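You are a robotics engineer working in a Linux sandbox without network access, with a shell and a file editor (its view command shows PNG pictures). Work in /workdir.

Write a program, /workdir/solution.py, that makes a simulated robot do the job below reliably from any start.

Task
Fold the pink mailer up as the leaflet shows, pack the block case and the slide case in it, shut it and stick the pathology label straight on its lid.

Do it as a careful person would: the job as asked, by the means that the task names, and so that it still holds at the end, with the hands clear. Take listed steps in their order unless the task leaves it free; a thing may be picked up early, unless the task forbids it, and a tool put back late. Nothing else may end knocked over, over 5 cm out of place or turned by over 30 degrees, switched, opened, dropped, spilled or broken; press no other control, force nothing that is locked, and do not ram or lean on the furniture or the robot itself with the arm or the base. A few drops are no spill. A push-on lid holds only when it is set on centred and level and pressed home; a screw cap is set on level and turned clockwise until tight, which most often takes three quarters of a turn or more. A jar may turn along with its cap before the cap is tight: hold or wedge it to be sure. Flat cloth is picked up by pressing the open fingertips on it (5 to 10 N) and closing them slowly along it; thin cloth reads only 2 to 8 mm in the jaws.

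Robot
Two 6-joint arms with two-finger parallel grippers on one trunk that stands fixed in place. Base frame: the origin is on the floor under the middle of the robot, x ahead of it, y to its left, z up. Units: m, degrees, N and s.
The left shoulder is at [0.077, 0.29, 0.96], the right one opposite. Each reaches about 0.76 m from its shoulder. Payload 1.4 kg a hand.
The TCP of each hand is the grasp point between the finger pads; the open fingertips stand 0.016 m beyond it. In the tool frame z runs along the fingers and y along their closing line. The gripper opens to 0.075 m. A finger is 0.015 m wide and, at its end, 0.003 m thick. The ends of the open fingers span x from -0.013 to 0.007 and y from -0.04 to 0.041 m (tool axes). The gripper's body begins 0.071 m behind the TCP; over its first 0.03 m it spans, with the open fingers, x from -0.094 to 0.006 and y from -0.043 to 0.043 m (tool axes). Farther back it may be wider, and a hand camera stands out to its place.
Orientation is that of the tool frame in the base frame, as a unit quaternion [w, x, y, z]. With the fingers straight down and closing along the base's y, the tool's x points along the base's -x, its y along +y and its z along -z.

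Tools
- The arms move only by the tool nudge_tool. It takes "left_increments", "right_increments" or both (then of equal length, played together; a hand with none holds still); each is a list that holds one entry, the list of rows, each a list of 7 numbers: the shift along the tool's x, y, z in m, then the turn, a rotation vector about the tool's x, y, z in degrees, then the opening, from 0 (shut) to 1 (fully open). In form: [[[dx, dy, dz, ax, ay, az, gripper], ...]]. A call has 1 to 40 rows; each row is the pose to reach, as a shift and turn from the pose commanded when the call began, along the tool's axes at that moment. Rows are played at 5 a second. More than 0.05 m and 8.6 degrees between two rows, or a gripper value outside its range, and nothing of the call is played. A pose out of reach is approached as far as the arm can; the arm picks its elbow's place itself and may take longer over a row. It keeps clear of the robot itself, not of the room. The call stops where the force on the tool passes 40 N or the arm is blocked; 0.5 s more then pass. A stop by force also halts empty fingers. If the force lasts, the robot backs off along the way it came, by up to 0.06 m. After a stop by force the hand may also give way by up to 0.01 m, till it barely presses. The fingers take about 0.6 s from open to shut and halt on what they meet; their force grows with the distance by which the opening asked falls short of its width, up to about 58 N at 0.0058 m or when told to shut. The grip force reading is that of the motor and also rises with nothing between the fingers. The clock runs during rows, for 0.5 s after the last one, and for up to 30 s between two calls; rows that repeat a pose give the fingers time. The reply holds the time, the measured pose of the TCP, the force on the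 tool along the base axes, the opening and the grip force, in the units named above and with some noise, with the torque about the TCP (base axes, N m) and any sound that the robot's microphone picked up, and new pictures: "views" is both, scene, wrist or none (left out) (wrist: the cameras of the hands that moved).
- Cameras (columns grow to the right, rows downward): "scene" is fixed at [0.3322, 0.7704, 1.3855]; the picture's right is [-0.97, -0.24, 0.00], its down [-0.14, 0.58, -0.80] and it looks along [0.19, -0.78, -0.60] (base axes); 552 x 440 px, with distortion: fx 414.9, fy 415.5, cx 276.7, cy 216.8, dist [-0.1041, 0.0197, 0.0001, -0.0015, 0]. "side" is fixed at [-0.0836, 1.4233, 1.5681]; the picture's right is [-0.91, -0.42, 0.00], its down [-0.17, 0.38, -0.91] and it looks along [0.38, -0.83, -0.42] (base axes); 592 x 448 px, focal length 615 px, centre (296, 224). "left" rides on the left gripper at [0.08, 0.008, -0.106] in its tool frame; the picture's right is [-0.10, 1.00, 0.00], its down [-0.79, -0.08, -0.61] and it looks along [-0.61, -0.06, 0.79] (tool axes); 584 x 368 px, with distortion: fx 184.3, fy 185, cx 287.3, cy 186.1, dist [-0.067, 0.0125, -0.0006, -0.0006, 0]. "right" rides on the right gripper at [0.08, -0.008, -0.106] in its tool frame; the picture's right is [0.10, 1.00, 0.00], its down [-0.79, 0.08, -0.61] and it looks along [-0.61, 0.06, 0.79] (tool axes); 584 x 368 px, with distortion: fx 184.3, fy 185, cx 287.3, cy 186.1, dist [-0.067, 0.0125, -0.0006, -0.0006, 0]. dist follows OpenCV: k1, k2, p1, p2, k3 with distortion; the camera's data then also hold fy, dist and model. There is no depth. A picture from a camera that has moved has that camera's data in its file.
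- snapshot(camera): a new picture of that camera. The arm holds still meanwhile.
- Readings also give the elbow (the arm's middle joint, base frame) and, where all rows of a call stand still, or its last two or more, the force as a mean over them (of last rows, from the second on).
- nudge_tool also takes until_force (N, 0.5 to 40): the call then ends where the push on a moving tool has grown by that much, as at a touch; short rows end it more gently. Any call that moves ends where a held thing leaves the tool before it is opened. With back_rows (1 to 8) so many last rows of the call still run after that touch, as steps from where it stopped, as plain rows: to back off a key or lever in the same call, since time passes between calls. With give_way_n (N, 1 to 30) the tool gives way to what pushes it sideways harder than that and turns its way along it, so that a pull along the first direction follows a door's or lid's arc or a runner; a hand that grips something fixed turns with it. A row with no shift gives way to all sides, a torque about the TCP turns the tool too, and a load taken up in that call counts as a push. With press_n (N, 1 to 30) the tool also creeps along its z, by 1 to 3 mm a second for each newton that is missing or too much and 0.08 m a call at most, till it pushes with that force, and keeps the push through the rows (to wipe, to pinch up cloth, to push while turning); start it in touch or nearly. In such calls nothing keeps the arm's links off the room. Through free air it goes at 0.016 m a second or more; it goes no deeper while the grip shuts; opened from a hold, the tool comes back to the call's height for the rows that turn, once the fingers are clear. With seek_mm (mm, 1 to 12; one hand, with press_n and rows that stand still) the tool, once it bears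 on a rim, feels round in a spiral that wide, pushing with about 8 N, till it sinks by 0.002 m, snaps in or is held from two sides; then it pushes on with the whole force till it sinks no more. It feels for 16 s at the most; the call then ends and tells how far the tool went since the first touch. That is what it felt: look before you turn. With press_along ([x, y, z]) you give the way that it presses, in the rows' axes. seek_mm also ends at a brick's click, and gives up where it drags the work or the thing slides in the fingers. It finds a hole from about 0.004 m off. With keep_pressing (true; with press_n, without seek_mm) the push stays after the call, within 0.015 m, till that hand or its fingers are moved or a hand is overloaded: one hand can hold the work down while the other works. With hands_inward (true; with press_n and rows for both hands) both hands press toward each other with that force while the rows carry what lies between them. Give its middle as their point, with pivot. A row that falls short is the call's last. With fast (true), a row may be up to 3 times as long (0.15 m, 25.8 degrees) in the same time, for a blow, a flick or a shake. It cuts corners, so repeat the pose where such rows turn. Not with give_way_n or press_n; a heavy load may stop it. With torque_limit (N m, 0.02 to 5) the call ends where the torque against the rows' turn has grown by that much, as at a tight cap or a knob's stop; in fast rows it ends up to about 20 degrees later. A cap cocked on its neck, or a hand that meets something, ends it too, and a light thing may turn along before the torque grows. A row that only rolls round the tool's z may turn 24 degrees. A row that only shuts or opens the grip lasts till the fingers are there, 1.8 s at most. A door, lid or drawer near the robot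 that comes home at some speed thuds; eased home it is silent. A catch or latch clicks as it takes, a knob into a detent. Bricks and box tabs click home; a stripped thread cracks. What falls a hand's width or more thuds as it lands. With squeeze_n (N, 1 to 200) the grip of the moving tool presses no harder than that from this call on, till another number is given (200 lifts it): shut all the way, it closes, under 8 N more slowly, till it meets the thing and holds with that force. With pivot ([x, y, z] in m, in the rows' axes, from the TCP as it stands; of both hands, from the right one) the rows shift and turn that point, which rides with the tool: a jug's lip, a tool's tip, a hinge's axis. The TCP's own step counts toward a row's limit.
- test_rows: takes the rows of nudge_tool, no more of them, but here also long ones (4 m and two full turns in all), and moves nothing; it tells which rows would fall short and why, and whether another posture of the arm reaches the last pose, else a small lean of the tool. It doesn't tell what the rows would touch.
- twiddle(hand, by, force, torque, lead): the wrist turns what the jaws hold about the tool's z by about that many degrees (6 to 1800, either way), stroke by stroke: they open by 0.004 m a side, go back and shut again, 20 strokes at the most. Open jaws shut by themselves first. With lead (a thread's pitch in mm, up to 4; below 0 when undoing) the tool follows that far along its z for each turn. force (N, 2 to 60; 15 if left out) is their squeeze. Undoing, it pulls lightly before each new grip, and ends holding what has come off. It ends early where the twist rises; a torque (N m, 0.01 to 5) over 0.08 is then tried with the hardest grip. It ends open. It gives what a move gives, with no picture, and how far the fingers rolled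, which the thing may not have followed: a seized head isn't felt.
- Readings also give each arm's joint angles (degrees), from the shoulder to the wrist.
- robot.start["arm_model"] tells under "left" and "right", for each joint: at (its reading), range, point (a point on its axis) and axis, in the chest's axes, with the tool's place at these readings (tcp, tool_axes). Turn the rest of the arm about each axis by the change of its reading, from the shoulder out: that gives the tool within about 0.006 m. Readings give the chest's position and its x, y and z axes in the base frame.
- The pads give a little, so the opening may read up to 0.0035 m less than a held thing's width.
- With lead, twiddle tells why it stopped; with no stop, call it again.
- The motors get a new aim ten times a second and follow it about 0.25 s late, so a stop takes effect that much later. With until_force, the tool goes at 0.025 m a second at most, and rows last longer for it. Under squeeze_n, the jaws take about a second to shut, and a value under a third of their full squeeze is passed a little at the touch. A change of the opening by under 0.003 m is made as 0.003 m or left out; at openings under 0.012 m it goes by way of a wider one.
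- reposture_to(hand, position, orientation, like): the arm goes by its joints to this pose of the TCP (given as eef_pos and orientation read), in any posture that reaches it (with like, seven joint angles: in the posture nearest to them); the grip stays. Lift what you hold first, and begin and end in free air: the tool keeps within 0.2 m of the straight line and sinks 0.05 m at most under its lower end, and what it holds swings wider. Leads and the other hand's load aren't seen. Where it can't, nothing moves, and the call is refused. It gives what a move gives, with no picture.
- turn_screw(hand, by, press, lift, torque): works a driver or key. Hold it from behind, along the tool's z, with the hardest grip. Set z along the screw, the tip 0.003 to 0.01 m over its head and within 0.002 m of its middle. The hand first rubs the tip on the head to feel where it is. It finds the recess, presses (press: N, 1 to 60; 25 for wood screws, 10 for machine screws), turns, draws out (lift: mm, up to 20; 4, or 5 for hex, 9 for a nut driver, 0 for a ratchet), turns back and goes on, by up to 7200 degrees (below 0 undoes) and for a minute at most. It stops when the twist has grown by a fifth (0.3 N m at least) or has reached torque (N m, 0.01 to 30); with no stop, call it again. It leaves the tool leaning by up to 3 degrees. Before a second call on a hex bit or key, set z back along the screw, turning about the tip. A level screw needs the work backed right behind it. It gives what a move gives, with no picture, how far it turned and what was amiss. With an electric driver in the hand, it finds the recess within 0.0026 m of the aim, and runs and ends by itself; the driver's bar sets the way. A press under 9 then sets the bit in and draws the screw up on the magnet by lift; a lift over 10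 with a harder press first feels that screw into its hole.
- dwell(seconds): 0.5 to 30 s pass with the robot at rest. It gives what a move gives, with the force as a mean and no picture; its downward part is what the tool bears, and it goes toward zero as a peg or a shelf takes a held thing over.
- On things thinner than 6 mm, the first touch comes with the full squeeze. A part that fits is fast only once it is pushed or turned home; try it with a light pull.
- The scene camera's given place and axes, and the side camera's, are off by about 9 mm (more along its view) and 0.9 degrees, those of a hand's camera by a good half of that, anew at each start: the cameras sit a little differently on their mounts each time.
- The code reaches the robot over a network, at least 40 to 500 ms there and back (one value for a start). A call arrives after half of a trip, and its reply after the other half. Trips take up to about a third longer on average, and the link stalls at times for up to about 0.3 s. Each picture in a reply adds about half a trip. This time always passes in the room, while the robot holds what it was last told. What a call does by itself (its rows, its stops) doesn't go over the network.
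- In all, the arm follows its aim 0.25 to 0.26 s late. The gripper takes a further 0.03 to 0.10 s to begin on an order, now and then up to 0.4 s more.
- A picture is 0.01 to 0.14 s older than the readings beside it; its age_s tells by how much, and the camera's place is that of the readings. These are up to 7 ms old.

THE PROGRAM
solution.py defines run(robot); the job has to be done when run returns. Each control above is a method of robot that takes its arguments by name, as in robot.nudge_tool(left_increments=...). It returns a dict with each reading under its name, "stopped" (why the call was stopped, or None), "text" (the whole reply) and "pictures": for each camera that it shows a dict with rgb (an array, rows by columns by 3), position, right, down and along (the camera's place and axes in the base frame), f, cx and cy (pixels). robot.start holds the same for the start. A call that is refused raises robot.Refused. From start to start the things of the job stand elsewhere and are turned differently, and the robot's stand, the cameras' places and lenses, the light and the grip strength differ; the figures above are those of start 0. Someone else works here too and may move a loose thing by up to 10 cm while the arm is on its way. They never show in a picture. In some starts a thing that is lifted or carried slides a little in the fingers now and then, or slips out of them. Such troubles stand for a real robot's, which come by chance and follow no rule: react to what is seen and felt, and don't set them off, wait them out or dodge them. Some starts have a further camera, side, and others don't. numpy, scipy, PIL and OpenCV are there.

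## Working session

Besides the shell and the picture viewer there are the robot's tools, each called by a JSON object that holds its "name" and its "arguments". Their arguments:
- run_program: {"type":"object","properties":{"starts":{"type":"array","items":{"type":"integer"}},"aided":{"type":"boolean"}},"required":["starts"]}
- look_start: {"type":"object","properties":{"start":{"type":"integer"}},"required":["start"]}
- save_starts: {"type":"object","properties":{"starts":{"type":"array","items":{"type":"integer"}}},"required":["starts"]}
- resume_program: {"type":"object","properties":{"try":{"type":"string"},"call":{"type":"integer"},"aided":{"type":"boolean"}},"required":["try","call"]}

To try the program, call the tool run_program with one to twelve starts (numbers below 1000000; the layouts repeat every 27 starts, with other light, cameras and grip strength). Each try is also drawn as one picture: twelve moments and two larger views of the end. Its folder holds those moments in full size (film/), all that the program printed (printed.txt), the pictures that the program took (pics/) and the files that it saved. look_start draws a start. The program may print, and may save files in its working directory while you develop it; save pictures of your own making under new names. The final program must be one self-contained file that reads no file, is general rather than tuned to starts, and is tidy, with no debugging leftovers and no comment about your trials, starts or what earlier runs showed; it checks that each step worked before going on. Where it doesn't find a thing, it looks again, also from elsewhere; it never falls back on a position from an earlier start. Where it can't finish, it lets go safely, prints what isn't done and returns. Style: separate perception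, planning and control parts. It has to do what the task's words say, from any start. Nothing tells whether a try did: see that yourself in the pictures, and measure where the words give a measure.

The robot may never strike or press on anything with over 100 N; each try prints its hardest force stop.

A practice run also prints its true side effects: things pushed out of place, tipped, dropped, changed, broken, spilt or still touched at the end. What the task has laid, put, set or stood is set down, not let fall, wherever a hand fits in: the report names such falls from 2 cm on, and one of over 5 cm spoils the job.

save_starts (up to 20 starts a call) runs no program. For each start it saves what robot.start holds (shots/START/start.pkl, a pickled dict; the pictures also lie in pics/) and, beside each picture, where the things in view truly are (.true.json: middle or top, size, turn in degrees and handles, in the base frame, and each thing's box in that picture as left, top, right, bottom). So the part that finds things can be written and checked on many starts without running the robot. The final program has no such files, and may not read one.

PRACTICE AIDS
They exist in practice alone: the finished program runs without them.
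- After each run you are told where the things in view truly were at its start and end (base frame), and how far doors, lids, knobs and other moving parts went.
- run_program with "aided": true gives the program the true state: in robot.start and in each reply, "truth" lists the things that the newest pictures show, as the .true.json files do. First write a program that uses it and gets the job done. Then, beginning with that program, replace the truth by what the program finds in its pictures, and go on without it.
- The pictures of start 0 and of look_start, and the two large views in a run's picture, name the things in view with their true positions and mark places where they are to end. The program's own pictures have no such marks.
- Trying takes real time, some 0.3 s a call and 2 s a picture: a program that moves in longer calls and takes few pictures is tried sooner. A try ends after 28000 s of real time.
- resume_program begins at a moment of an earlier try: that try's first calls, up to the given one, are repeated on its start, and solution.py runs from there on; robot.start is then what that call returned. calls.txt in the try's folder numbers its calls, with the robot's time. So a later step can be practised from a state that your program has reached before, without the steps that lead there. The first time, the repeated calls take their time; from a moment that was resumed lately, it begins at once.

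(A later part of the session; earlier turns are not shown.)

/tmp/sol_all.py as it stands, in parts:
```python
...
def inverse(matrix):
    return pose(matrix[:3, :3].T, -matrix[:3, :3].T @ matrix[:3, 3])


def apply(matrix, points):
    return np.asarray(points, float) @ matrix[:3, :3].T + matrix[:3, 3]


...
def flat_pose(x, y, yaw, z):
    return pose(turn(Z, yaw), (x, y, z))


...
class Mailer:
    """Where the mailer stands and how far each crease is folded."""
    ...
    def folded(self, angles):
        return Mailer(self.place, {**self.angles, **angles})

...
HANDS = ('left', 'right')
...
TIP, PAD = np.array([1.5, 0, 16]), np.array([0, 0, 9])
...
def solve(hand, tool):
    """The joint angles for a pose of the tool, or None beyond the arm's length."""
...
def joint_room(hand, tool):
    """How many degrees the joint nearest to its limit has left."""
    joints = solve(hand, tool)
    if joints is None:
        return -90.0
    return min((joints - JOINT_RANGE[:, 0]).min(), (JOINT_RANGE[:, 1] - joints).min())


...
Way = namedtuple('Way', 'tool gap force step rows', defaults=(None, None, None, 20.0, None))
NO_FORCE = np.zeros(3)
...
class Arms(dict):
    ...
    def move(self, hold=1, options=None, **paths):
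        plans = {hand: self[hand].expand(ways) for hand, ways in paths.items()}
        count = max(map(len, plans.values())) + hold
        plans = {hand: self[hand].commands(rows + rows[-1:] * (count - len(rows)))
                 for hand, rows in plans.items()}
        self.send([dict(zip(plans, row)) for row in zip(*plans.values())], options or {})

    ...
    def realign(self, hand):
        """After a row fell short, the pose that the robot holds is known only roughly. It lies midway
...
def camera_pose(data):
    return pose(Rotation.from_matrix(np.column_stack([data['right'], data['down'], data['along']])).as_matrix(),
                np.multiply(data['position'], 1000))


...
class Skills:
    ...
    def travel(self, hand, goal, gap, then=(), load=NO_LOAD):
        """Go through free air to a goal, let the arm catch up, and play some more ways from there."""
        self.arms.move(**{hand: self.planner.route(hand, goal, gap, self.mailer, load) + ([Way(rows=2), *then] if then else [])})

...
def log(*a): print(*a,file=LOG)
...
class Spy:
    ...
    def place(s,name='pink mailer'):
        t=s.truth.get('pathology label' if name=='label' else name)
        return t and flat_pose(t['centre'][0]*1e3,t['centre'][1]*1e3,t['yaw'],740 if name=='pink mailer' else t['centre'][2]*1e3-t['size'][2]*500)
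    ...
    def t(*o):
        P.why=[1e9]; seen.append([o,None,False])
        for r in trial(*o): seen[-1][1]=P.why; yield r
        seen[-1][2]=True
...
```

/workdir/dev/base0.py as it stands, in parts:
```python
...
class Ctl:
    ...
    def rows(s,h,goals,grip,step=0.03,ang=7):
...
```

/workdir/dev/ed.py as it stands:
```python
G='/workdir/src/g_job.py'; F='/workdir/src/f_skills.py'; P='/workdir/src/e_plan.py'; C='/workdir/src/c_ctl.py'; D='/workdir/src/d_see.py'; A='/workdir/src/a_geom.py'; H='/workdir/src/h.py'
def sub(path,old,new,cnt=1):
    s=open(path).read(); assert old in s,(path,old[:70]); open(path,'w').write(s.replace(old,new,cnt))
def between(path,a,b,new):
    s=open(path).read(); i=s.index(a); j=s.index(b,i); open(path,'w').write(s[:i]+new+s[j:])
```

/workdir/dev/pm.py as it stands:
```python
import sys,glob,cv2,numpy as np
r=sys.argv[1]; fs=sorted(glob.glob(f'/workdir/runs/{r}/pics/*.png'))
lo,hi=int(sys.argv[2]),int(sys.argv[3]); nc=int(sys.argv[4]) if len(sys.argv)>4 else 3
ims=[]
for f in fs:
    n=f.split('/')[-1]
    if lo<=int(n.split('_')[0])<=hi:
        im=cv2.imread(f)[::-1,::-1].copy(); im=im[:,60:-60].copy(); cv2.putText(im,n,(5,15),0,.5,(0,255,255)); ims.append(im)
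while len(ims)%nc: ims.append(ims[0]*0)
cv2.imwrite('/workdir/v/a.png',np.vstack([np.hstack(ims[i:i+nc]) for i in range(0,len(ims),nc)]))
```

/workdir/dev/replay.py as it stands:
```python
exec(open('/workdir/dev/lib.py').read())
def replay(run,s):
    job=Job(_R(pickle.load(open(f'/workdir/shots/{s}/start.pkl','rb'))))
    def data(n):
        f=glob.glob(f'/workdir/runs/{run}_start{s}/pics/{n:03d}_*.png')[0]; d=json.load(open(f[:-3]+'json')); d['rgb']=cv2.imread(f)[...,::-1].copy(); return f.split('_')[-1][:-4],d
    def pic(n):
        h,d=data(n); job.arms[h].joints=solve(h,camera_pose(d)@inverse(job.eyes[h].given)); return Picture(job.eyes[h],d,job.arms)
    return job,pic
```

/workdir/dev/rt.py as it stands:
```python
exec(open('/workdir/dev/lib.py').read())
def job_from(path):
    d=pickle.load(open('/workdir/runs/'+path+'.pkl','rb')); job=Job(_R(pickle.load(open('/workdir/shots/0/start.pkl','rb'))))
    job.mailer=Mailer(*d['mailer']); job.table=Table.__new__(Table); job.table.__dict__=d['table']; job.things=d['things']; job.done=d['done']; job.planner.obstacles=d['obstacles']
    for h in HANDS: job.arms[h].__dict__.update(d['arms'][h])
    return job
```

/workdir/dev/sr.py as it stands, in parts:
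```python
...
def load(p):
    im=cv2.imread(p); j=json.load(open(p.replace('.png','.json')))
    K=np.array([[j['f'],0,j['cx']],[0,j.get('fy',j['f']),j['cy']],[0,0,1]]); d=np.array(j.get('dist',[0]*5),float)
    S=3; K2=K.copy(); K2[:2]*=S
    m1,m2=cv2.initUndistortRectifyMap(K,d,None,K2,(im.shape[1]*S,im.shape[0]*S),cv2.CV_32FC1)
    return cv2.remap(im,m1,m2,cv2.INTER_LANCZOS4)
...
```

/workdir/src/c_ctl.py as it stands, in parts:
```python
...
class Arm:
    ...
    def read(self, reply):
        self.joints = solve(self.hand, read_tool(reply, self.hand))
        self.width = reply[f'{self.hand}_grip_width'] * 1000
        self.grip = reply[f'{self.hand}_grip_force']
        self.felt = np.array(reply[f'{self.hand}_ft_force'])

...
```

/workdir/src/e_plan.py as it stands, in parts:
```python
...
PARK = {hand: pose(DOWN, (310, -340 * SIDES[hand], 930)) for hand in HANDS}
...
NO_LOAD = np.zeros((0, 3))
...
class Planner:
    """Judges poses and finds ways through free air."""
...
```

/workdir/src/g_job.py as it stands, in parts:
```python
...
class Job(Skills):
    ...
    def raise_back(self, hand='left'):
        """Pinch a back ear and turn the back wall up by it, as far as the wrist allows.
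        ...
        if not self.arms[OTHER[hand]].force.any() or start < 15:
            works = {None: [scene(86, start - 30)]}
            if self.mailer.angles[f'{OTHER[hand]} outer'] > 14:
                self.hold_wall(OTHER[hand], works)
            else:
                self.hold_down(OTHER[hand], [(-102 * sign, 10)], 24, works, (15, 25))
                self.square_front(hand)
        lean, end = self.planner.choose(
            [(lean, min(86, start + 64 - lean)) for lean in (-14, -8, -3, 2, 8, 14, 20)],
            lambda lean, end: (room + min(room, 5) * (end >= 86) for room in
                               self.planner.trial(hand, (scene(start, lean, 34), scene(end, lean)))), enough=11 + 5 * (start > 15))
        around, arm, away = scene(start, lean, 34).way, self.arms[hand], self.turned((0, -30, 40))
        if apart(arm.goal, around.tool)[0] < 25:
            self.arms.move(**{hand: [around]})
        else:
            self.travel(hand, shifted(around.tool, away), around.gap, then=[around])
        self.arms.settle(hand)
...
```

```bash
cd /workdir && cat > /tmp/a.py <<'EOF'
exec(open('/workdir/dev/replay.py').read())
job,pic=replay('093',173)
for f in sorted(glob.glob('/workdir/runs/093_start173/pics/*t.json'))[2:40]:
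    if 'true' in f: continue
    d=json.load(open(f)); h=f.split('_')[-1][:-5]; T=camera_pose(d)@inverse(job.eyes[h].given)
    print(f[-14:],apply(T,TIP).round(),T[:3,2].round(2).tolist(),T[:3,0].round(2).tolist(),solve(h,T).round(),round(joint_room(h,T)))
EOF
python3 /tmp/a.py; sed -n 1,105p src/c_ctl.py; sed -n 159,260p src/c_ctl.py
```

```text
007_right.json [295. -88. 989.] [-0.01, -0.0, -1.0] [-1.0, -0.0, 0.01] [37. 19. 77. 85. 90. 37.] 3
010_right.json [421. -30. 928.] [0.26, 0.55, -0.79] [-0.55, 0.76, 0.35] [ 22.  16. 109.  26.  65.  88.] 30
013_right.json [ 479. -211.  947.] [0.17, 0.17, -0.97] [0.0, -0.99, -0.17] [ 15.  26.  77.  66.  83. -74.] 22
/017_left.json [298. 168. 987.] [-0.02, -0.01, -1.0] [-1.0, -0.0, 0.02] [24. 10. 89. 82. 89. 25.] 6
/019_left.json [419. 110. 926.] [0.25, -0.55, -0.8] [-0.55, -0.76, 0.35] [  9.  13. 113.  31.  60.  76.] 42
/022_left.json [479. 291. 947.] [0.17, -0.17, -0.97] [-0.0, 0.99, -0.17] [  3.  23.  80.  66.  81. -85.] 22
/027_left.json [421. 349. 763.] [0.3, -0.32, -0.9] [-0.95, -0.1, -0.29] [-18.  33. 113.  22.  66. -13.] 62
028_right.json [367.  62. 769.] [0.35, 0.35, -0.87] [-0.93, 0.06, -0.35] [ 46.  38. 106.   7.  91.  46.] 69
/033_left.json [435. 333. 786.] [0.31, -0.32, -0.9] [-0.95, -0.11, -0.29] [-15.  31. 110.  26.  67.  -9.] 62
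034_right.json [362.  50. 792.] [0.35, 0.36, -0.86] [-0.93, 0.05, -0.36] [ 45.  32. 109.   8.  90.  44.] 66
037_right.json [415.  96. 810.] [0.01, 0.51, -0.86] [-1.0, -0.06, -0.05] [37. 55. 67. 38. 66. 38.] 45
039_right.json [400. 120. 827.] [0.71, 0.16, -0.69] [-0.58, -0.43, -0.69] [ 60.  44.  85.  16. 122.  20.] 56
042_right.json [473.  47. 819.] [0.27, 0.27, -0.92] [-0.54, 0.84, 0.09] [34. 45. 81. 32. 86. 93.] 25
045_right.json [417.  37. 838.] [0.18, 0.65, -0.74] [-0.43, -0.63, -0.65] [ 36.  32. 100.  13.  65. -17.] 63
/049_left.json [409. 214. 808.] [-0.04, -0.49, -0.87] [-1.0, 0.02, 0.03] [-0. 39. 95. 49. 61. -2.] 39
/051_left.json [439. 247. 808.] [-0.04, -0.16, -0.99] [0.02, 0.99, -0.16] [ 10.  33.  96.  51.  81. -81.] 37
/054_left.json [402. 199. 824.] [0.68, -0.1, -0.72] [-0.63, 0.42, -0.65] [ 23.   5. 145. -13. 100.  -8.] 30
/057_left.json [466. 264. 815.] [0.22, -0.25, -0.94] [-0.5, -0.86, 0.11] [ -7.  32. 103.  34.  74.  56.] 54
/060_left.json [411. 275. 837.] [0.15, -0.63, -0.76] [-0.5, 0.62, -0.61] [-10.  24. 109.  44.  50. -66.] 44
/065_left.json [430. 334. 763.] [0.3, -0.32, -0.9] [-0.95, -0.11, -0.28] [-15.  34. 112.  22.  67.  -9.] 63
066_right.json [359.  56. 770.] [0.35, 0.36, -0.87] [-0.93, 0.05, -0.35] [ 46.  36. 109.   5.  90.  45.] 66
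/071_left.json [408. 326. 786.] [0.31, -0.32, -0.89] [-0.95, -0.12, -0.29] [-15.  26. 118.  22.  67.  -8.] 57
072_right.json [336.  46. 794.] [0.36, 0.36, -0.86] [-0.93, 0.07, -0.36] [ 48.  28. 116.   6.  91.  47.] 59
075_right.json [444. 126. 765.] [-0.0, 0.52, -0.85] [-0.99, -0.09, -0.05] [38. 72. 43. 45. 66. 37.] 21
/076_left.json [409. 326. 787.] [0.32, -0.32, -0.89] [-0.95, -0.12, -0.29] [-15.  26. 118.  22.  67.  -8.] 57
/090_left.json [367. 239. 848.] [0.24, -0.4, -0.89] [-0.91, 0.22, -0.34] [ -0.  10. 123.  32.  67. -14.] 52
/106_left.json [318. 235. 850.] [0.07, -0.31, -0.95] [-0.96, 0.22, -0.14] [  3.   9. 123.  43.  72. -10.] 45
/122_left.json [319. 235. 851.] [0.07, -0.31, -0.95] [-0.97, 0.22, -0.14] [  3.   9. 123.  43.  72. -10.] 45
/127_left.json [413. 337. 740.] [0.11, -0.24, -0.96] [-0.99, -0.12, -0.08] [-13.  41. 104.  32.  75.  -6.] 56
128_right.json [463. -12. 862.] [0.45, 0.66, -0.6] [-0.88, 0.24, -0.41] [ 24.  27. 115. -10.  65.  39.] 60
/132_left.json [318. 379. 783.] [0.05, -0.14, -0.99] [-0.99, -0.11, -0.03] [-20.  23. 122.  36.  82. -14.] 52
133_right.json [472.  -4. 984.] [0.48, 0.84, -0.26] [-0.86, 0.38, -0.35] [ 19.  19. 118. -27.  50.  56.] 48
/137_left.json [414. 340. 740.] [0.11, -0.22, -0.97] [-0.99, -0.11, -0.09] [-13.  41. 104.  32.  76.  -7.] 56
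138_right.json [452. -13. 855.] [0.44, 0.65, -0.62] [-0.89, 0.21, -0.4] [ 24.  26. 117. -10.  66.  38.] 58
/142_left.json [322. 380. 783.] [0.07, -0.13, -0.99] [-0.99, -0.11, -0.05] [-20.  23. 122.  35.  81. -14.] 53
143_right.json [474.  -3. 989.] [0.48, 0.84, -0.24] [-0.85, 0.39, -0.35] [ 19.  19. 118. -29.  50.  57.] 48
/147_left.json [418. 339. 740.] [0.11, -0.22, -0.97] [-0.99, -0.11, -0.09] [-12.  41. 103.  32.  76.  -6.] 56
148_right.json [450. -10. 855.] [0.43, 0.65, -0.62] [-0.89, 0.21, -0.4] [ 25.  26. 116. -10.  66.  38.] 59
# ----------------------------------------------------------------------------------------------
# Control
# ----------------------------------------------------------------------------------------------

# A place on a path: the tool's true pose, the gap of the jaws, the force that the tips are to
# exert, and the mm per row or the number of rows in which to get there. None keeps what was.
Way = namedtuple('Way', 'tool gap force step rows', defaults=(None, None, None, 20.0, None))
NO_FORCE = np.zeros(3)


def read_tool(reply, hand):
    w, x, y, z = reply[f'{hand}_orientation']
    return pose(Rotation.from_quat([x, y, z, w]).as_matrix(), np.multiply(reply[f'{hand}_eef_pos'], 1000))


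class Arm:
    """One arm's readings, its last orders and what is known of its errors."""

    def __init__(self, hand, reply):
        self.hand = hand
        self.offsets = np.zeros(6)
        self.read(reply)
        self.restart(read_tool(reply, hand))
        self.gap, self.adrift = self.width, False

    def read(self, reply):
        self.joints = solve(self.hand, read_tool(reply, self.hand))
        self.width = reply[f'{self.hand}_grip_width'] * 1000
        self.grip = reply[f'{self.hand}_grip_force']
        self.felt = np.array(reply[f'{self.hand}_ft_force'])

    def restart(self, command):
        self.command, self.goal, self.force, self.lead = command, self.tool, NO_FORCE, np.zeros(6)

    def correct(self, offsets):
        """Take on a better estimate of how the joints stand off their readings."""
        self.offsets = offsets
        self.goal = self.tool

    @property
    def tool(self):
        return forward(self.hand, self.joints + self.offsets)

    @property
    def lag(self):
        """Where the fingertips stand from where they are meant to be."""
        return apply(self.tool, TIP) - apply(self.goal, TIP)

    def expand(self, ways):
        """One (tool, gap, force) for each row."""
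        rows, (tool, gap, force) = [], (self.goal, self.gap, self.force)
        for way in ways:
            end = [old if new is None else new for old, new in zip((tool, gap, force), way)]
            distance, angle = apart(tool, end[0])
            count = way.rows or max(1, int(np.ceil(max(distance / way.step, angle / 7))))
            for share in np.arange(1, count + 1) / count:
                rows.append((blend(tool, end[0], share), gap + (end[1] - gap) * share,
                             force + (end[2] - force) * share))
            tool, gap, force = end
        return rows

    def commands(self, rows):
        """The poses to order so that the soft, sticking joints follow the rows."""
        if self.force.any():
            joints, lead = solve(self.hand, self.goal) - self.offsets, self.lead
        else:
            joints = self.joints
            lead = np.clip(solve(self.hand, self.command) - joints, -JOINT_PLAY, JOINT_PLAY)
        commands = []
        for tool, gap, force in rows:
            if joint_room(self.hand, tool) < -6:
                raise Failure(f'a pose is out of the {self.hand} arm\'s reach')
            true = solve(self.hand, tool)
            lead = np.clip(lead + 10 * (true - self.offsets - joints), -JOINT_PLAY, JOINT_PLAY)
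            joints = true - self.offsets
            aim = joints + lead
            if force.any():
                aim = aim + yielding(self.hand, true, force)
            commands.append((forward(self.hand, np.clip(aim, *(JOINT_RANGE + (0.5, -0.5)).T)), gap))
        (self.goal, self.gap, self.force), self.lead = rows[-1], lead
        return commands


class Arms(dict):
    """Moves both arms along paths."""

    def __init__(self, robot):
        super().__init__({hand: Arm(hand, robot.start) for hand in HANDS})
        self.robot = robot
        self.clicks = 0

    def take(self, reply):
        for hand, arm in self.items():
            arm.read(reply)
            if reply['stopped']:
                arm.command, arm.adrift = read_tool(reply, hand), True
        return self.listen(reply)

    def listen(self, reply):
        self.clicks += 'click' in reply['text']
        return reply

    def snapshot(self, hand):
        return self.listen(self.robot.snapshot(camera=hand))['pictures'][hand]

    def play(self, rows, options):
        """Make one call. Returns how many rows are done with, and whether it was stopped.

        Card that slips off a finger stops a call, and a row that falls short ends it."""
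        before = {hand: (self[hand].command, None) for hand in rows[0]}
        reply = self.nudge(rows, options)
        if reply['stopped']:
            slipped = re.search(r'row (\d+).*held thing left', reply['stopped'])
            if not slipped:
                raise Failure(f'a move was {reply["stopped"]}')
            return int(slipped[1]) - 1, True
        misses = re.findall(r'(left|right) hand out of reach.*?row (\d+).*?short by ([\d.]+) m', reply['text'])
        if not misses:
            return len(rows), False
        last, lacks = int(misses[0][1]), {hand: 1000 * float(metres) for hand, _, metres in misses}
        for hand, (tool, _) in rows[last - 1].items():
            start = [before, *rows][last - 1][hand][0]
            self[hand].command = blend(tool, start, min(1, lacks.get(hand, 0) / (apart(tool, start)[0] + 1e-3)))
            self[hand].adrift = True
        if max(lacks.values()) > 12:
            raise Failure('a move fell short')
        return last, False

    def realign(self, hand):
        """After a row fell short, the pose that the robot holds is known only roughly. It lies midway
        between where the sticking joints come to rest from one side and from the other."""
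        arm, rests = self[hand], []
        joints = solve(hand, arm.command)
        for side in (1, -1):
            self.send([{hand: (forward(hand, joints + side * off), arm.gap)} for off in (3, 3, 2.2, 1.5, 1, 0.5, 0, 0)], {})
            rests.append(arm.joints)
        arm.command, arm.adrift = forward(hand, np.mean(rests, 0)), False

    def settle(self, *hands, within=2.5):
        """Repeat the goal until the readings agree with it."""
        for _ in range(2):
            off = [hand for hand in hands if np.linalg.norm(self[hand].lag) > within]
            if not off:
                break
            self.move(**{hand: [Way()] for hand in off})

    def wait(self, seconds):
        orders = self.orders()
        if self.take(self.robot.dwell(seconds=seconds))['stopped']:
            self.send([orders] * 5 * int(seconds), {})
```

```bash
cd /workdir && cat runs/0[5-9]*/log.txt | grep '>>' | sed -E 's/^ *>> [0-9]+ //; s/-?[0-9]+(\.[0-9]+)?/N/g' | cut -c1-170 | sort | uniq -c | sort -rn | head -30; grep -rh "out of reach" runs/0[0-4]*/printed.txt runs/0[0-4]*/log.txt 2>/dev/null | sed -E 's/-?[0-9]+(\.[0-9]+)?/N/g' | cut -c1-260 | sort | uniq -c | sort -rn | head -12
```

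```text
   1546 stops so far: N, the hardest at N N
    160 heard: click
    120 stopped in row N (left hand): the held thing left the tool; the commanded pose is now the measured one
     98 stopped in row N (right hand): the held thing left the tool; the commanded pose is now the measured one
     78 stops so far: N
     40 right hand out of reach, approached as far as the arm can: row N (row N: the arm would meet the other arm; short by N m and N degrees)
     35 left hand out of reach, approached as far as the arm can: row N (row N: the arm would meet the robot's body; short by N m and N degrees)
      6 stopped in row N (right hand): the arm was blocked; the commanded pose is now the measured one
      5 stopped in row N (right hand): the force on the tool passed its limit at N N (the readings are from after the stop); the commanded pose is now the measured one
      3 stopped in row N (left hand): the force on the tool passed its limit at N N (the readings are from after the stop); the commanded pose is now the measured one
      3 right hand out of reach, approached as far as the arm can: row N (row N: the arm can't take that pose from this posture; short by N m and N degrees)
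      3 left hand out of reach, approached as far as the arm can: row N (row N: the arm would meet the other arm; short by N m and N degrees)
      2 the left forearm leant on something, up to N N
      2 stopped in row N (left hand): the force on the tool changed by as much as was asked; the commanded pose now lies on the row's line, as far along as the tool got
      1 stopped in row N (right hand): the force on the tool passed its limit at N N (the readings are from after the stop); the commanded pose is now the measured on
      1 stopped (left hand): the force on the tool passed its limit at N N (the readings are from after the stop); the commanded pose is now the measured one
      1 right hand out of reach, approached as far as the arm can: row N (row N: the arm would meet the robot's body; short by N m and N degrees)
      1 left hand out of reach, approached as far as the arm can: row N (row N: joint N at its end (N is at the shoulder); short by N m and N degrees)
      1 heard: thud
      9    >> N right hand out of reach, approached as far as the arm can: row N (row N: the arm would meet the other arm; short by N m and N degrees)
      7     raise Failure(f'a move was cut short: {reply["stopped"] or "out of reach"}')
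      5 <run_path>.Failure: a move was cut short: out of reach
      1 left hand out of reach, approached as far as the arm can: row N (row N: joint N at its end (N is at the shoulder); short by N m and N degrees)
      1    >> N right hand out of reach, approached as far as the arm can: row N (row N: the arm would meet the robot's body; short by N m and N degrees)
      1    >> N left hand out of reach, approached as far as the arm can: row N (row N: the arm would meet the robot's body; short by N m and N degrees)
```

```bash
cd /workdir && cat > /tmp/a.py <<'EOF'
exec(open('/workdir/dev/replay.py').read())
job,pic=replay('093',175)
for f in sorted(glob.glob('/workdir/runs/093_start175/pics/*t.json'))[-16:]:
    d=json.load(open(f)); h=f.split('_')[-1][:-5]; T=camera_pose(d)@inverse(job.eyes[h].given)
    print(f[-14:],apply(T,TIP).round(),T[:3,2].round(2).tolist(),T[:3,0].round(2).tolist(),solve(h,T).round(),round(joint_room(h,T)))
EOF
python3 /tmp/a.py; python3 dev/pm.py 093_start175 336 372 3
```

```text
274_right.json [337. -24. 877.] [0.64, 0.45, -0.62] [-0.77, 0.38, -0.52] [ 42.  -2. 146. -16.  95.  53.] 29
285_right.json [ 301. -111.  873.] [0.65, 0.45, -0.62] [-0.76, 0.38, -0.52] [ 30. -22. 162. -12.  86.  45.] 13
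/327_left.json [315.  36. 886.] [0.68, -0.44, -0.58] [-0.73, -0.37, -0.57] [ 45.  -9. 152. -17. 100.  53.] 23
328_right.json [ 318. -337.  912.] [0.05, 0.06, -1.0] [-1.0, 0.0, -0.05] [ -9.   6. 109.  62.  86.  -9.] 26
331_right.json [353.  19. 829.] [0.01, 0.51, -0.86] [-0.02, -0.86, -0.51] [ 42.  28. 103.  27.  68. -42.] 61
/332_left.json [323. 342. 913.] [0.04, 0.04, -1.0] [-1.0, 0.05, -0.03] [ -6.   7. 108.  62.  92.  -9.] 26
/341_left.json [308.  81. 898.] [0.69, -0.43, -0.59] [-0.73, -0.37, -0.58] [ 38. -22. 156.  -9.  95.  48.] 19
342_right.json [ 314. -341.  917.] [0.01, 0.01, -1.0] [-1.0, 0.02, -0.01] [ -8.   7. 108.  65.  89.  -7.] 23
345_right.json [351.  18. 828.] [0.01, 0.51, -0.86] [-0.03, -0.86, -0.51] [ 42.  27. 104.  26.  68. -42.] 62
/346_left.json [322. 343. 913.] [0.04, 0.05, -1.0] [-1.0, 0.04, -0.04] [ -6.   7. 108.  62.  92.  -9.] 26
/355_left.json [307.  84. 901.] [0.69, -0.43, -0.58] [-0.72, -0.37, -0.58] [ 38. -23. 157.  -8.  95.  48.] 18
356_right.json [ 317. -342.  920.] [0.03, 0.01, -1.0] [-1.0, 0.02, -0.03] [ -9.   7. 107.  65.  89.  -7.] 23
359_right.json [348.  18. 828.] [0.01, 0.51, -0.86] [-0.03, -0.86, -0.51] [ 43.  27. 105.  26.  69. -41.] 62
/360_left.json [322. 343. 913.] [0.04, 0.05, -1.0] [-1.0, 0.05, -0.04] [ -6.   7. 109.  62.  92.  -9.] 26
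/368_left.json [305.  82. 901.] [0.69, -0.43, -0.58] [-0.73, -0.37, -0.58] [ 39. -23. 157.  -8.  95.  48.] 18
369_right.json [ 314. -340.  919.] [0.01, 0.01, -1.0] [-1.0, 0.03, -0.01] [ -8.   7. 108.  65.  89.  -7.] 23
```

View /workdir/v/a.png

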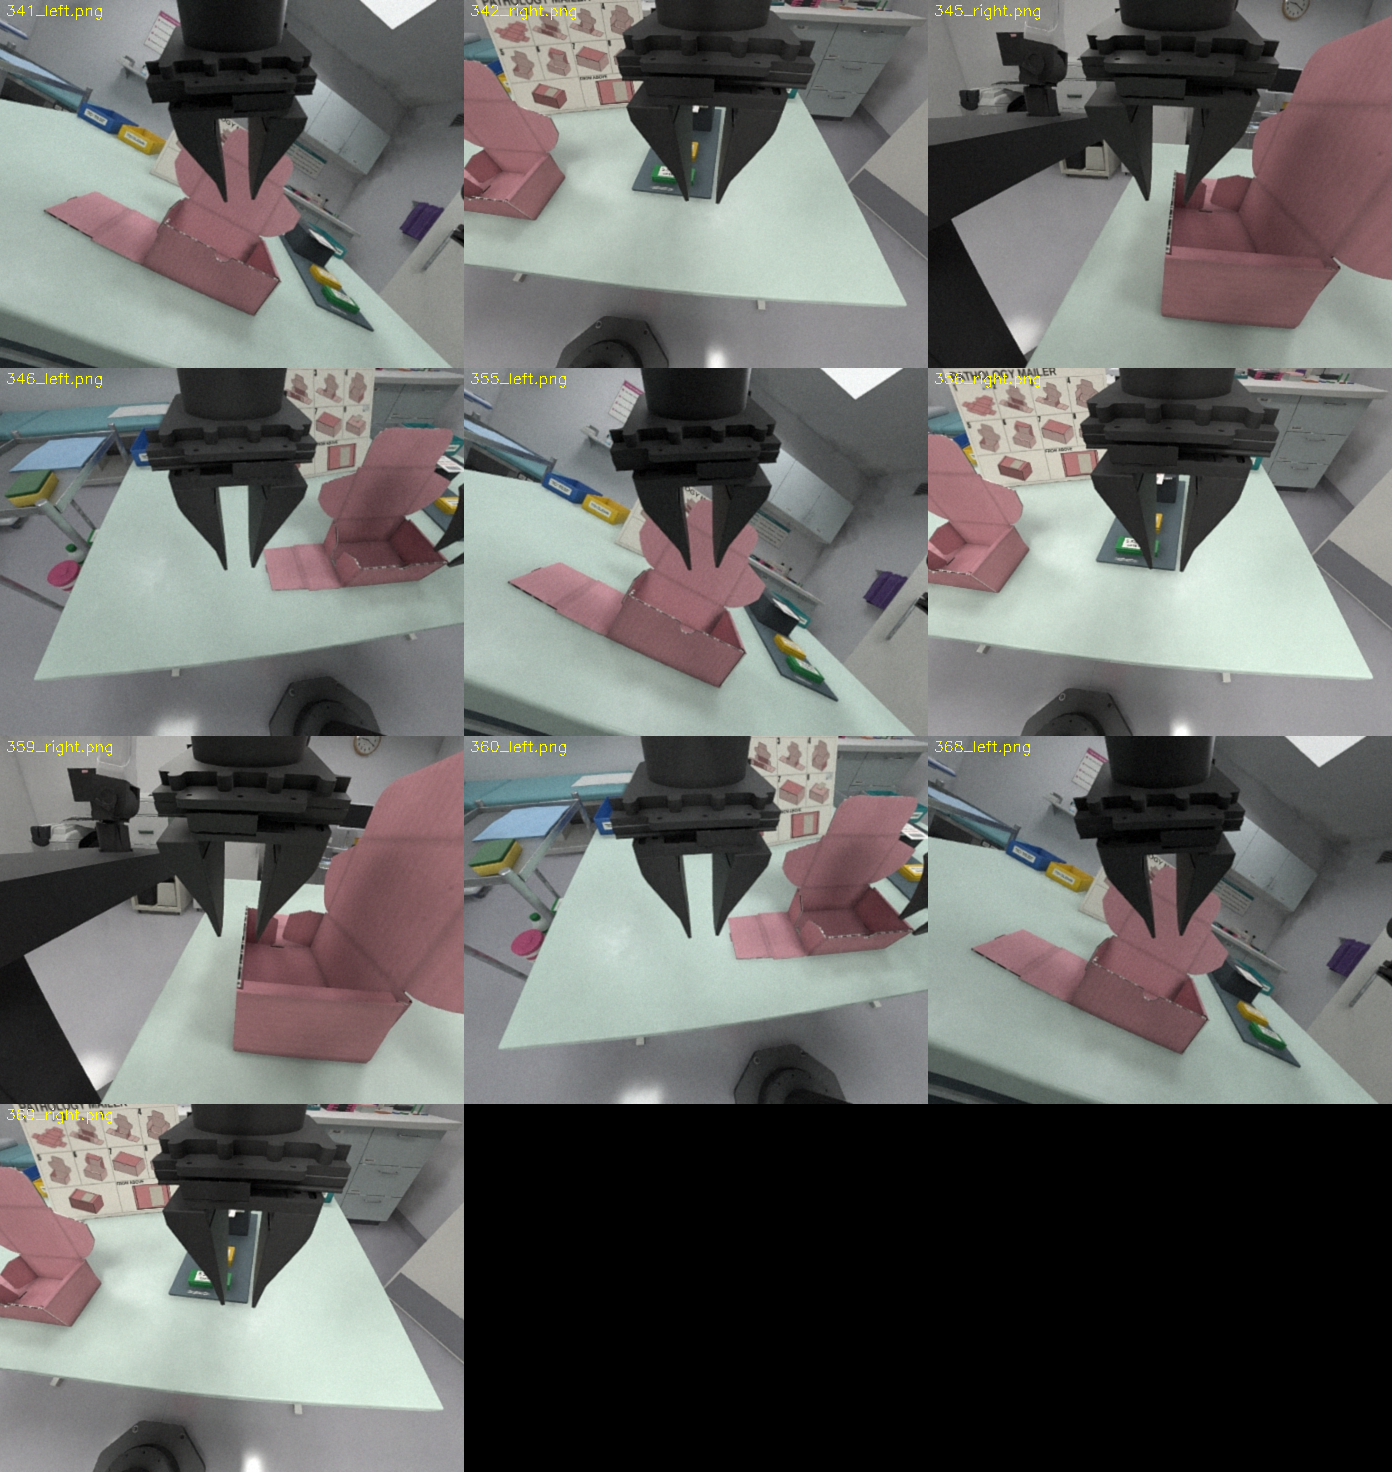

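```bash
cd /workdir && python3 - <<'EOF'
exec(open('/workdir/dev/ed.py').read())
sub(G,"""            [(lean, min(86, start + 64 - lean)) for lean in (-14, -8, -3, 2, 8, 14, 20)],""","""            [(lean, min(86, start + 64 - lean)) for lean in (-14, -8, -3, 2, 8, 14, 20, *np.arange(28, start - 22, 8))],""")
EOF
grep -n "def choose" -A26 src/e_plan.py | cut -d- -f2-; cat dev/all.sh; ls runs/089_start144/ck_*; grep "^==" runs/089_start144/log.txt | sed -n 14,22p; cat > /tmp/a.py <<'EOF'
exec(open('/workdir/dev/rt.py').read())
job=job_from('089_start117/ck_191')
class Stop(Exception): pass
for back in (55,65,75,81,88):
  for ro in ((20,3,0),(90,75,104)):
    job.mailer=Mailer(flat_pose(407,55,-92,738)).folded({'front':89,'back':back,'left front ear':92,'right front ear':90,'left back ear':79,'right back ear':90,'right outer':ro[0],'right top':ro[1],'right inner':ro[2]})
    for h in HANDS: a=job.arms[h]; a.goal=PARK[h]; a.force=NO_FORCE; a.joints=solve(h,PARK[h])-a.offsets; a.command=PARK[h]; a.width=3
    def send(rows,options):
        for h in rows[0]: a=job.arms[h]; a.joints=solve(h,a.goal)-a.offsets; a.command=rows[-1][h][0]
    job.arms.send=send; job.approach=lambda h,t,g: job.travel(h,t,g); job.arms.wait=lambda s:None
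    ch=Planner.choose
    def choose(o,t,**k):
        r=ch(job.planner,o,t,**k)
        if np.isscalar(r[0]) and len(r)==2 and np.isscalar(r[1]): print('  chose',r,np.round(list(t(*r))),end=' ')
        return r
    job.planner.choose=choose
    try: print(back,ro,job.raise_back())
    except Failure as e: print(back,ro,'FAIL',e)
EOF
python3 /tmp/a.py; python3 - <<'EOF'
import re,glob,collections,numpy as np
d=collections.defaultdict(list)
for f in glob.glob('/workdir/runs/08[3459]*/log.txt'):
    for l in open(f):
        m=re.match(r'\s+(\d+) (travel<(?:visit|park|approach|slide|hover)) (.*)',l)
        if m:
            es=re.findall(r'e\[(\S+) (\S+) (\S+)\] F\[\S+ \S+ \S+\] w\S+( g\d+)?',m[3])
            if len(es)==1: d[m[2]].append((round(float(np.linalg.norm(np.float32(es[0][:3])))),f[14:-8],m[1]))
for k,v in d.items(): v.sort(); print(k,len(v),v[len(v)//2][0],v[int(len(v)*.99)][0],v[-4:])
EOF
```

```text
277:    def choose(self, options, trial, enough=14):
        """The first option with room enough in all that trial yields for it, else the roomiest."""
        most, best = -np.inf, None
        for option in options:
            least = np.inf
            for room in trial(*option):
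                least = min(least, room)
                if least <= most:
                    break
            else:
                most, best = least, option
            if most >= enough + self.caution:
                break
        if most < 0:
            raise NoRoom('there is no room for the hands')
        return best

    def stroke(self, table, mailer, stop):
        """How far toward a stop both hands can drag the blank, and their poses row by row."""
        start, z = place_of(mailer), mailer.place[2, 3]
        spots = [np.array([x, y, CARD]) for name, x, y in PRESS_SPOTS if mailer.point(name, x, y)[2] < z + CARD]

        def moment(share, lean, *pair):
            place = flat_pose(*(start + share * (stop - start)), z)
            return place, {hand: reaching(facing(hand, 20, lean, 0), apply(place, spot))
                           for hand, spot in zip(HANDS, pair)}

#!/bin/bash
# fake-run layouts; prints one line each
cp /workdir/solution.py /tmp/sol_all.py
printf "%s\n" "$@" | OMP_NUM_THREADS=1 OPENBLAS_NUM_THREADS=1 SOL=/tmp/sol_all.py xargs -P2 -I{} sh -c 'timeout 400 python3 /workdir/dev/fake.py {} > /tmp/fake_{}.out 2>&1'
for s in "$@"; do f=/tmp/fake/$s/log.txt
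 echo "$s: slides $(grep -c '== sliding' $f) at $(grep -A40 '== raising the front' $f | grep -m1 SEE | grep -o '\[[^]]*\]' | head -1) then $(grep SEE $f | tail -1| grep -o '\[[^]]*\]' | head -1) $(tail -1 $f | cut -c8-22) $(head -c 90 /tmp/fake_$s.out) $(grep FAILURE $f | sort | uniq -c | sort -rn | head -3 | cut -c6-90 | tr '\n' ';') $(grep -c '!! arms' $f)!"
done
runs/089_start144/ck_104.pkl
runs/089_start144/ck_113.pkl
runs/089_start144/ck_123.pkl
runs/089_start144/ck_133.pkl
runs/089_start144/ck_148.pkl
runs/089_start144/ck_155.pkl
runs/089_start144/ck_166.pkl
runs/089_start144/ck_178.pkl
runs/089_start144/ck_18.pkl
runs/089_start144/ck_187.pkl
runs/089_start144/ck_203.pkl
runs/089_start144/ck_218.pkl
runs/089_start144/ck_27.pkl
runs/089_start144/ck_293.pkl
runs/089_start144/ck_324.pkl
runs/089_start144/ck_337.pkl
runs/089_start144/ck_355.pkl
runs/089_start144/ck_36.pkl
runs/089_start144/ck_373.pkl
runs/089_start144/ck_386.pkl
runs/089_start144/ck_398.pkl
runs/089_start144/ck_418.pkl
runs/089_start144/ck_458.pkl
runs/089_start144/ck_473.pkl
runs/089_start144/ck_485.pkl
runs/089_start144/ck_53.pkl
runs/089_start144/ck_67.pkl
runs/089_start144/ck_81.pkl
runs/089_start144/ck_94.pkl
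== folding the left back ear | call 166 349s
== folding the right front ear | call 178 370s
== bending the right back ear up | call 187 402s
== folding the right back ear | call 203 429s
== making the back and right walls | call 218 460s
== making the left wall | call 293 649s
== sliding the box into place | call 324 723s
== packing the block case | call 337 752s
== packing the slide case | call 355 793s
travel<park 1314 2 6 [(8, '089_start130', '282'), (8, '089_start151', '327'), (9, '089_start137', '180'), (20, '083_start57', '464')]
travel<visit 2265 3 9 [(10, '089_start130', '250'), (10, '089_start131', '349'), (15, '084_start97', '32'), (15, '089_start151', '32')]
travel<slide 366 5 9 [(9, '089_start133', '68'), (10, '085_start104', '38'), (10, '085_start106', '189'), (10, '089_start131', '38')]
travel<approach 585 3 11 [(11, '085_start90', '130'), (11, '089_start117', '138'), (12, '085_start105', '87'), (12, '089_start137', '209')]
travel<hover 164 3 20 [(7, '089_start161', '434'), (7, '089_start171', '425'), (20, '085_start101', '294'), (21, '085_start101', '292')]Traceback (most recent call last):
  File "/tmp/a.py", line 17, in <module>
    try: print(back,ro,job.raise_back())
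                       ~~~~~~~~~~~~~~^^
  File "/workdir/src/g_job.py", line 160, in raise_back
    self.hold_wall(OTHER[hand], works)
    ~~~~~~~~~~~~~~^^^^^^^^^^^^^^^^^^^^
  File "/workdir/src/f_skills.py", line 226, in hold_wall
    option, holder = self.fit_beside(hand, holders, ('front',), works)
                     ~~~~~~~~~~~~~~~^^^^^^^^^^^^^^^^^^^^^^^^^^^^^^^^^^
  File "/workdir/src/f_skills.py", line 183, in fit_beside
    option, holder = self.planner.choose(product(works, holders), trial, enough)
                     ~~~~~~~~~~~~~~~~~~~^^^^^^^^^^^^^^^^^^^^^^^^^^^^^^^^^^^^^^^^
TypeError: choose() takes 2 positional arguments but 3 were given
```

```bash
cd /workdir && python3 - <<'EOF'
exec(open('/workdir/dev/ed.py').read())
between(F,"    def travel(self","    def make_way",'''    def travel(self, hand, goal, gap, then=(), load=NO_LOAD):
        """Go through free air to a goal, let the arm catch up, and play some more ways from there.

        An arm that comes to rest far from the goal is first realigned at its parking place."""
        route = partial(self.planner.route, hand, gap=gap, mailer=self.mailer, load=load)
        self.arms.move(**{hand: route(goal) + ([Way(rows=2), *then] if then else [])})
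        if not then and np.linalg.norm(self.arms[hand].lag) > 18:
            self.arms.move(**{hand: route(PARK[hand])})
            self.arms.realign(hand)
            self.arms.move(**{hand: route(goal)})

    def park(self, hand):
        self.travel(hand, PARK[hand], self.arms[hand].gap)
        if self.arms[hand].adrift:
            self.arms.realign(hand)

''')
EOF
sed -i 's/def choose(o,t,\*\*k):/def choose(o,t,*a,**k):/; s/r=ch(job.planner,o,t,\*\*k)/r=ch(job.planner,o,t,*a,**k)/' /tmp/a.py; python3 /tmp/a.py; grep -n "self.travel(" src/*.py | grep -v "then=" | cut -c1-170; grep -B6 -A2 "292 travel<hover" runs/085_start101/log.txt | cut -c1-200; grep -B6 -A2 "464 travel<park" runs/083_start57/log.txt | cut -c1-200
```

```text
  chose (14, 86) [25. 25.] 55 (20, 3, 0) True
  chose (14, 86) [25. 25.] 55 (90, 75, 104) True
  chose (20, 86) [18. 18.] 65 (20, 3, 0) True
  chose (20, 86) [18. 18.] 65 (90, 75, 104) True
  chose (np.int64(36), 86) [25. 25.] 75 (20, 3, 0) True
  chose (np.int64(36), 86) [25. 25.] 75 (90, 75, 104) True
  chose (np.int64(36), 86) [18. 18.] 81 (20, 3, 0) True
  chose (np.int64(36), 86) [18. 18.] 81 (90, 75, 104) True
  chose (np.int64(44), 86) [20. 20.] 88 (20, 3, 0) True
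  chose (np.int64(44), 86) [20. 20.] 88 (90, 75, 104) True
src/f_skills.py:43:        self.travel(hand, PARK[hand], self.arms[hand].gap)
src/f_skills.py:91:                        self.travel(hand, tool, self.arms[hand].gap)
src/f_skills.py:171:            self.travel(hand, above(place), gap)
src/f_skills.py:198:        self.travel(hand, tool, gap)
src/g_job.py:30:            self.travel(hand, shifted(tool, 25 * Z), 0.0)
src/g_job.py:406:            self.travel(hand, shifted(target, self.turned((0, -25, 90))), 0.0, load=apply(held, block_cloud(SIZES[name])))
src/g_job.py:579:        self.travel(hand, shifted(held(droop), 55 * Z), 0.0)
   289 travel<park L[-317 -101 176] e[0.9 0.5 0.1] F[-0 3 0] w26.5
 FAILURE no free way for the right hand route<travel<visit
   290 travel<visit R[362 11 125] e[0.0 -3.4 -2.9] F[-0 -0 1] w75.0
 THING#43 block case 0.19 [557.6 -163.2 744.5]-84.7 err[2.2 0.4 -3.5]0.3
   choose 7 plan_grip<hover<pack 31 [15, 180, 0, 30] [199.  81.  20.  50.  57.   7.   7. 146. 153. 180.]
   choose 7 plan_grip<hover<pack 31 [15, 180, 0, 30] [199.  81.  20.  50.  57.   7.   7. 146. 153. 180.]
   292 travel<hover R[176 157 76] e[-2.8 9.8 18.4] F[2 3 6] w75.0
 THING#44 block case 0.28 [555.4 -160.2 745.6]-84.9 err[-1.0 -1.5 -2.4]0.1
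   choose 7 plan_grip<hover<pack 31 [15, 180, 0, 30] [199.  81.  20.  50.  57.   7.   7. 146. 153. 180.]
   458 pack R[24 -4 15] e[-0.2 -0.7 3.1] F[3 -1 6] w47.3 g21
   >> 459 right hand out of reach, approached as far as the arm can: row 1 (row 1: the arm can't take that pose from this posture; short by 0.0 m and 3.0 degrees)
   461 pack R[26 -18 95] e[1.4 -3.1 -2.8] F[1 0 -1] w59.4
   462 travel<visit R[49 -15 165] e[6.1 -7.2 3.8] F[-2 1 0] w59.4
 LIES#49 block case True
== sliding the box into place | call 463 767s
   464 travel<park R[390 -110 163] e[5.6 -12.4 -14.0] F[1 0 1] w59.4
   choose 20 fit_beside<hold_wall<shift_box 1 [None] [165. 127.  20. 366.  94.  40.  36. 126. 212. 246.]
   467 travel<approach L[-40 -50 88] e[0.1 -0.7 1.0] F[-0 1 0] w26.4
```

```bash
cd /workdir && ./mk dev/m0.py; dev/all.sh 3 11; cat > dev/m5.py <<'EOF'
STOP_AT=['making the left']
EOF
sed -i 's/log(.   >>.,s.n,l\[:160\])/log("   >>",s.n,l[:400])/' src/h.py; ./mk dev/m5.py
```

```text
3: slides 2 at [413.0 185.0 -90.0] then [410.0 55.0 -90.0] call 317 850s N   0!
11: slides 2 at [413.0 140.0 -90.0] then [410.0 20.0 -90.0] call 316 841s N   0!
```

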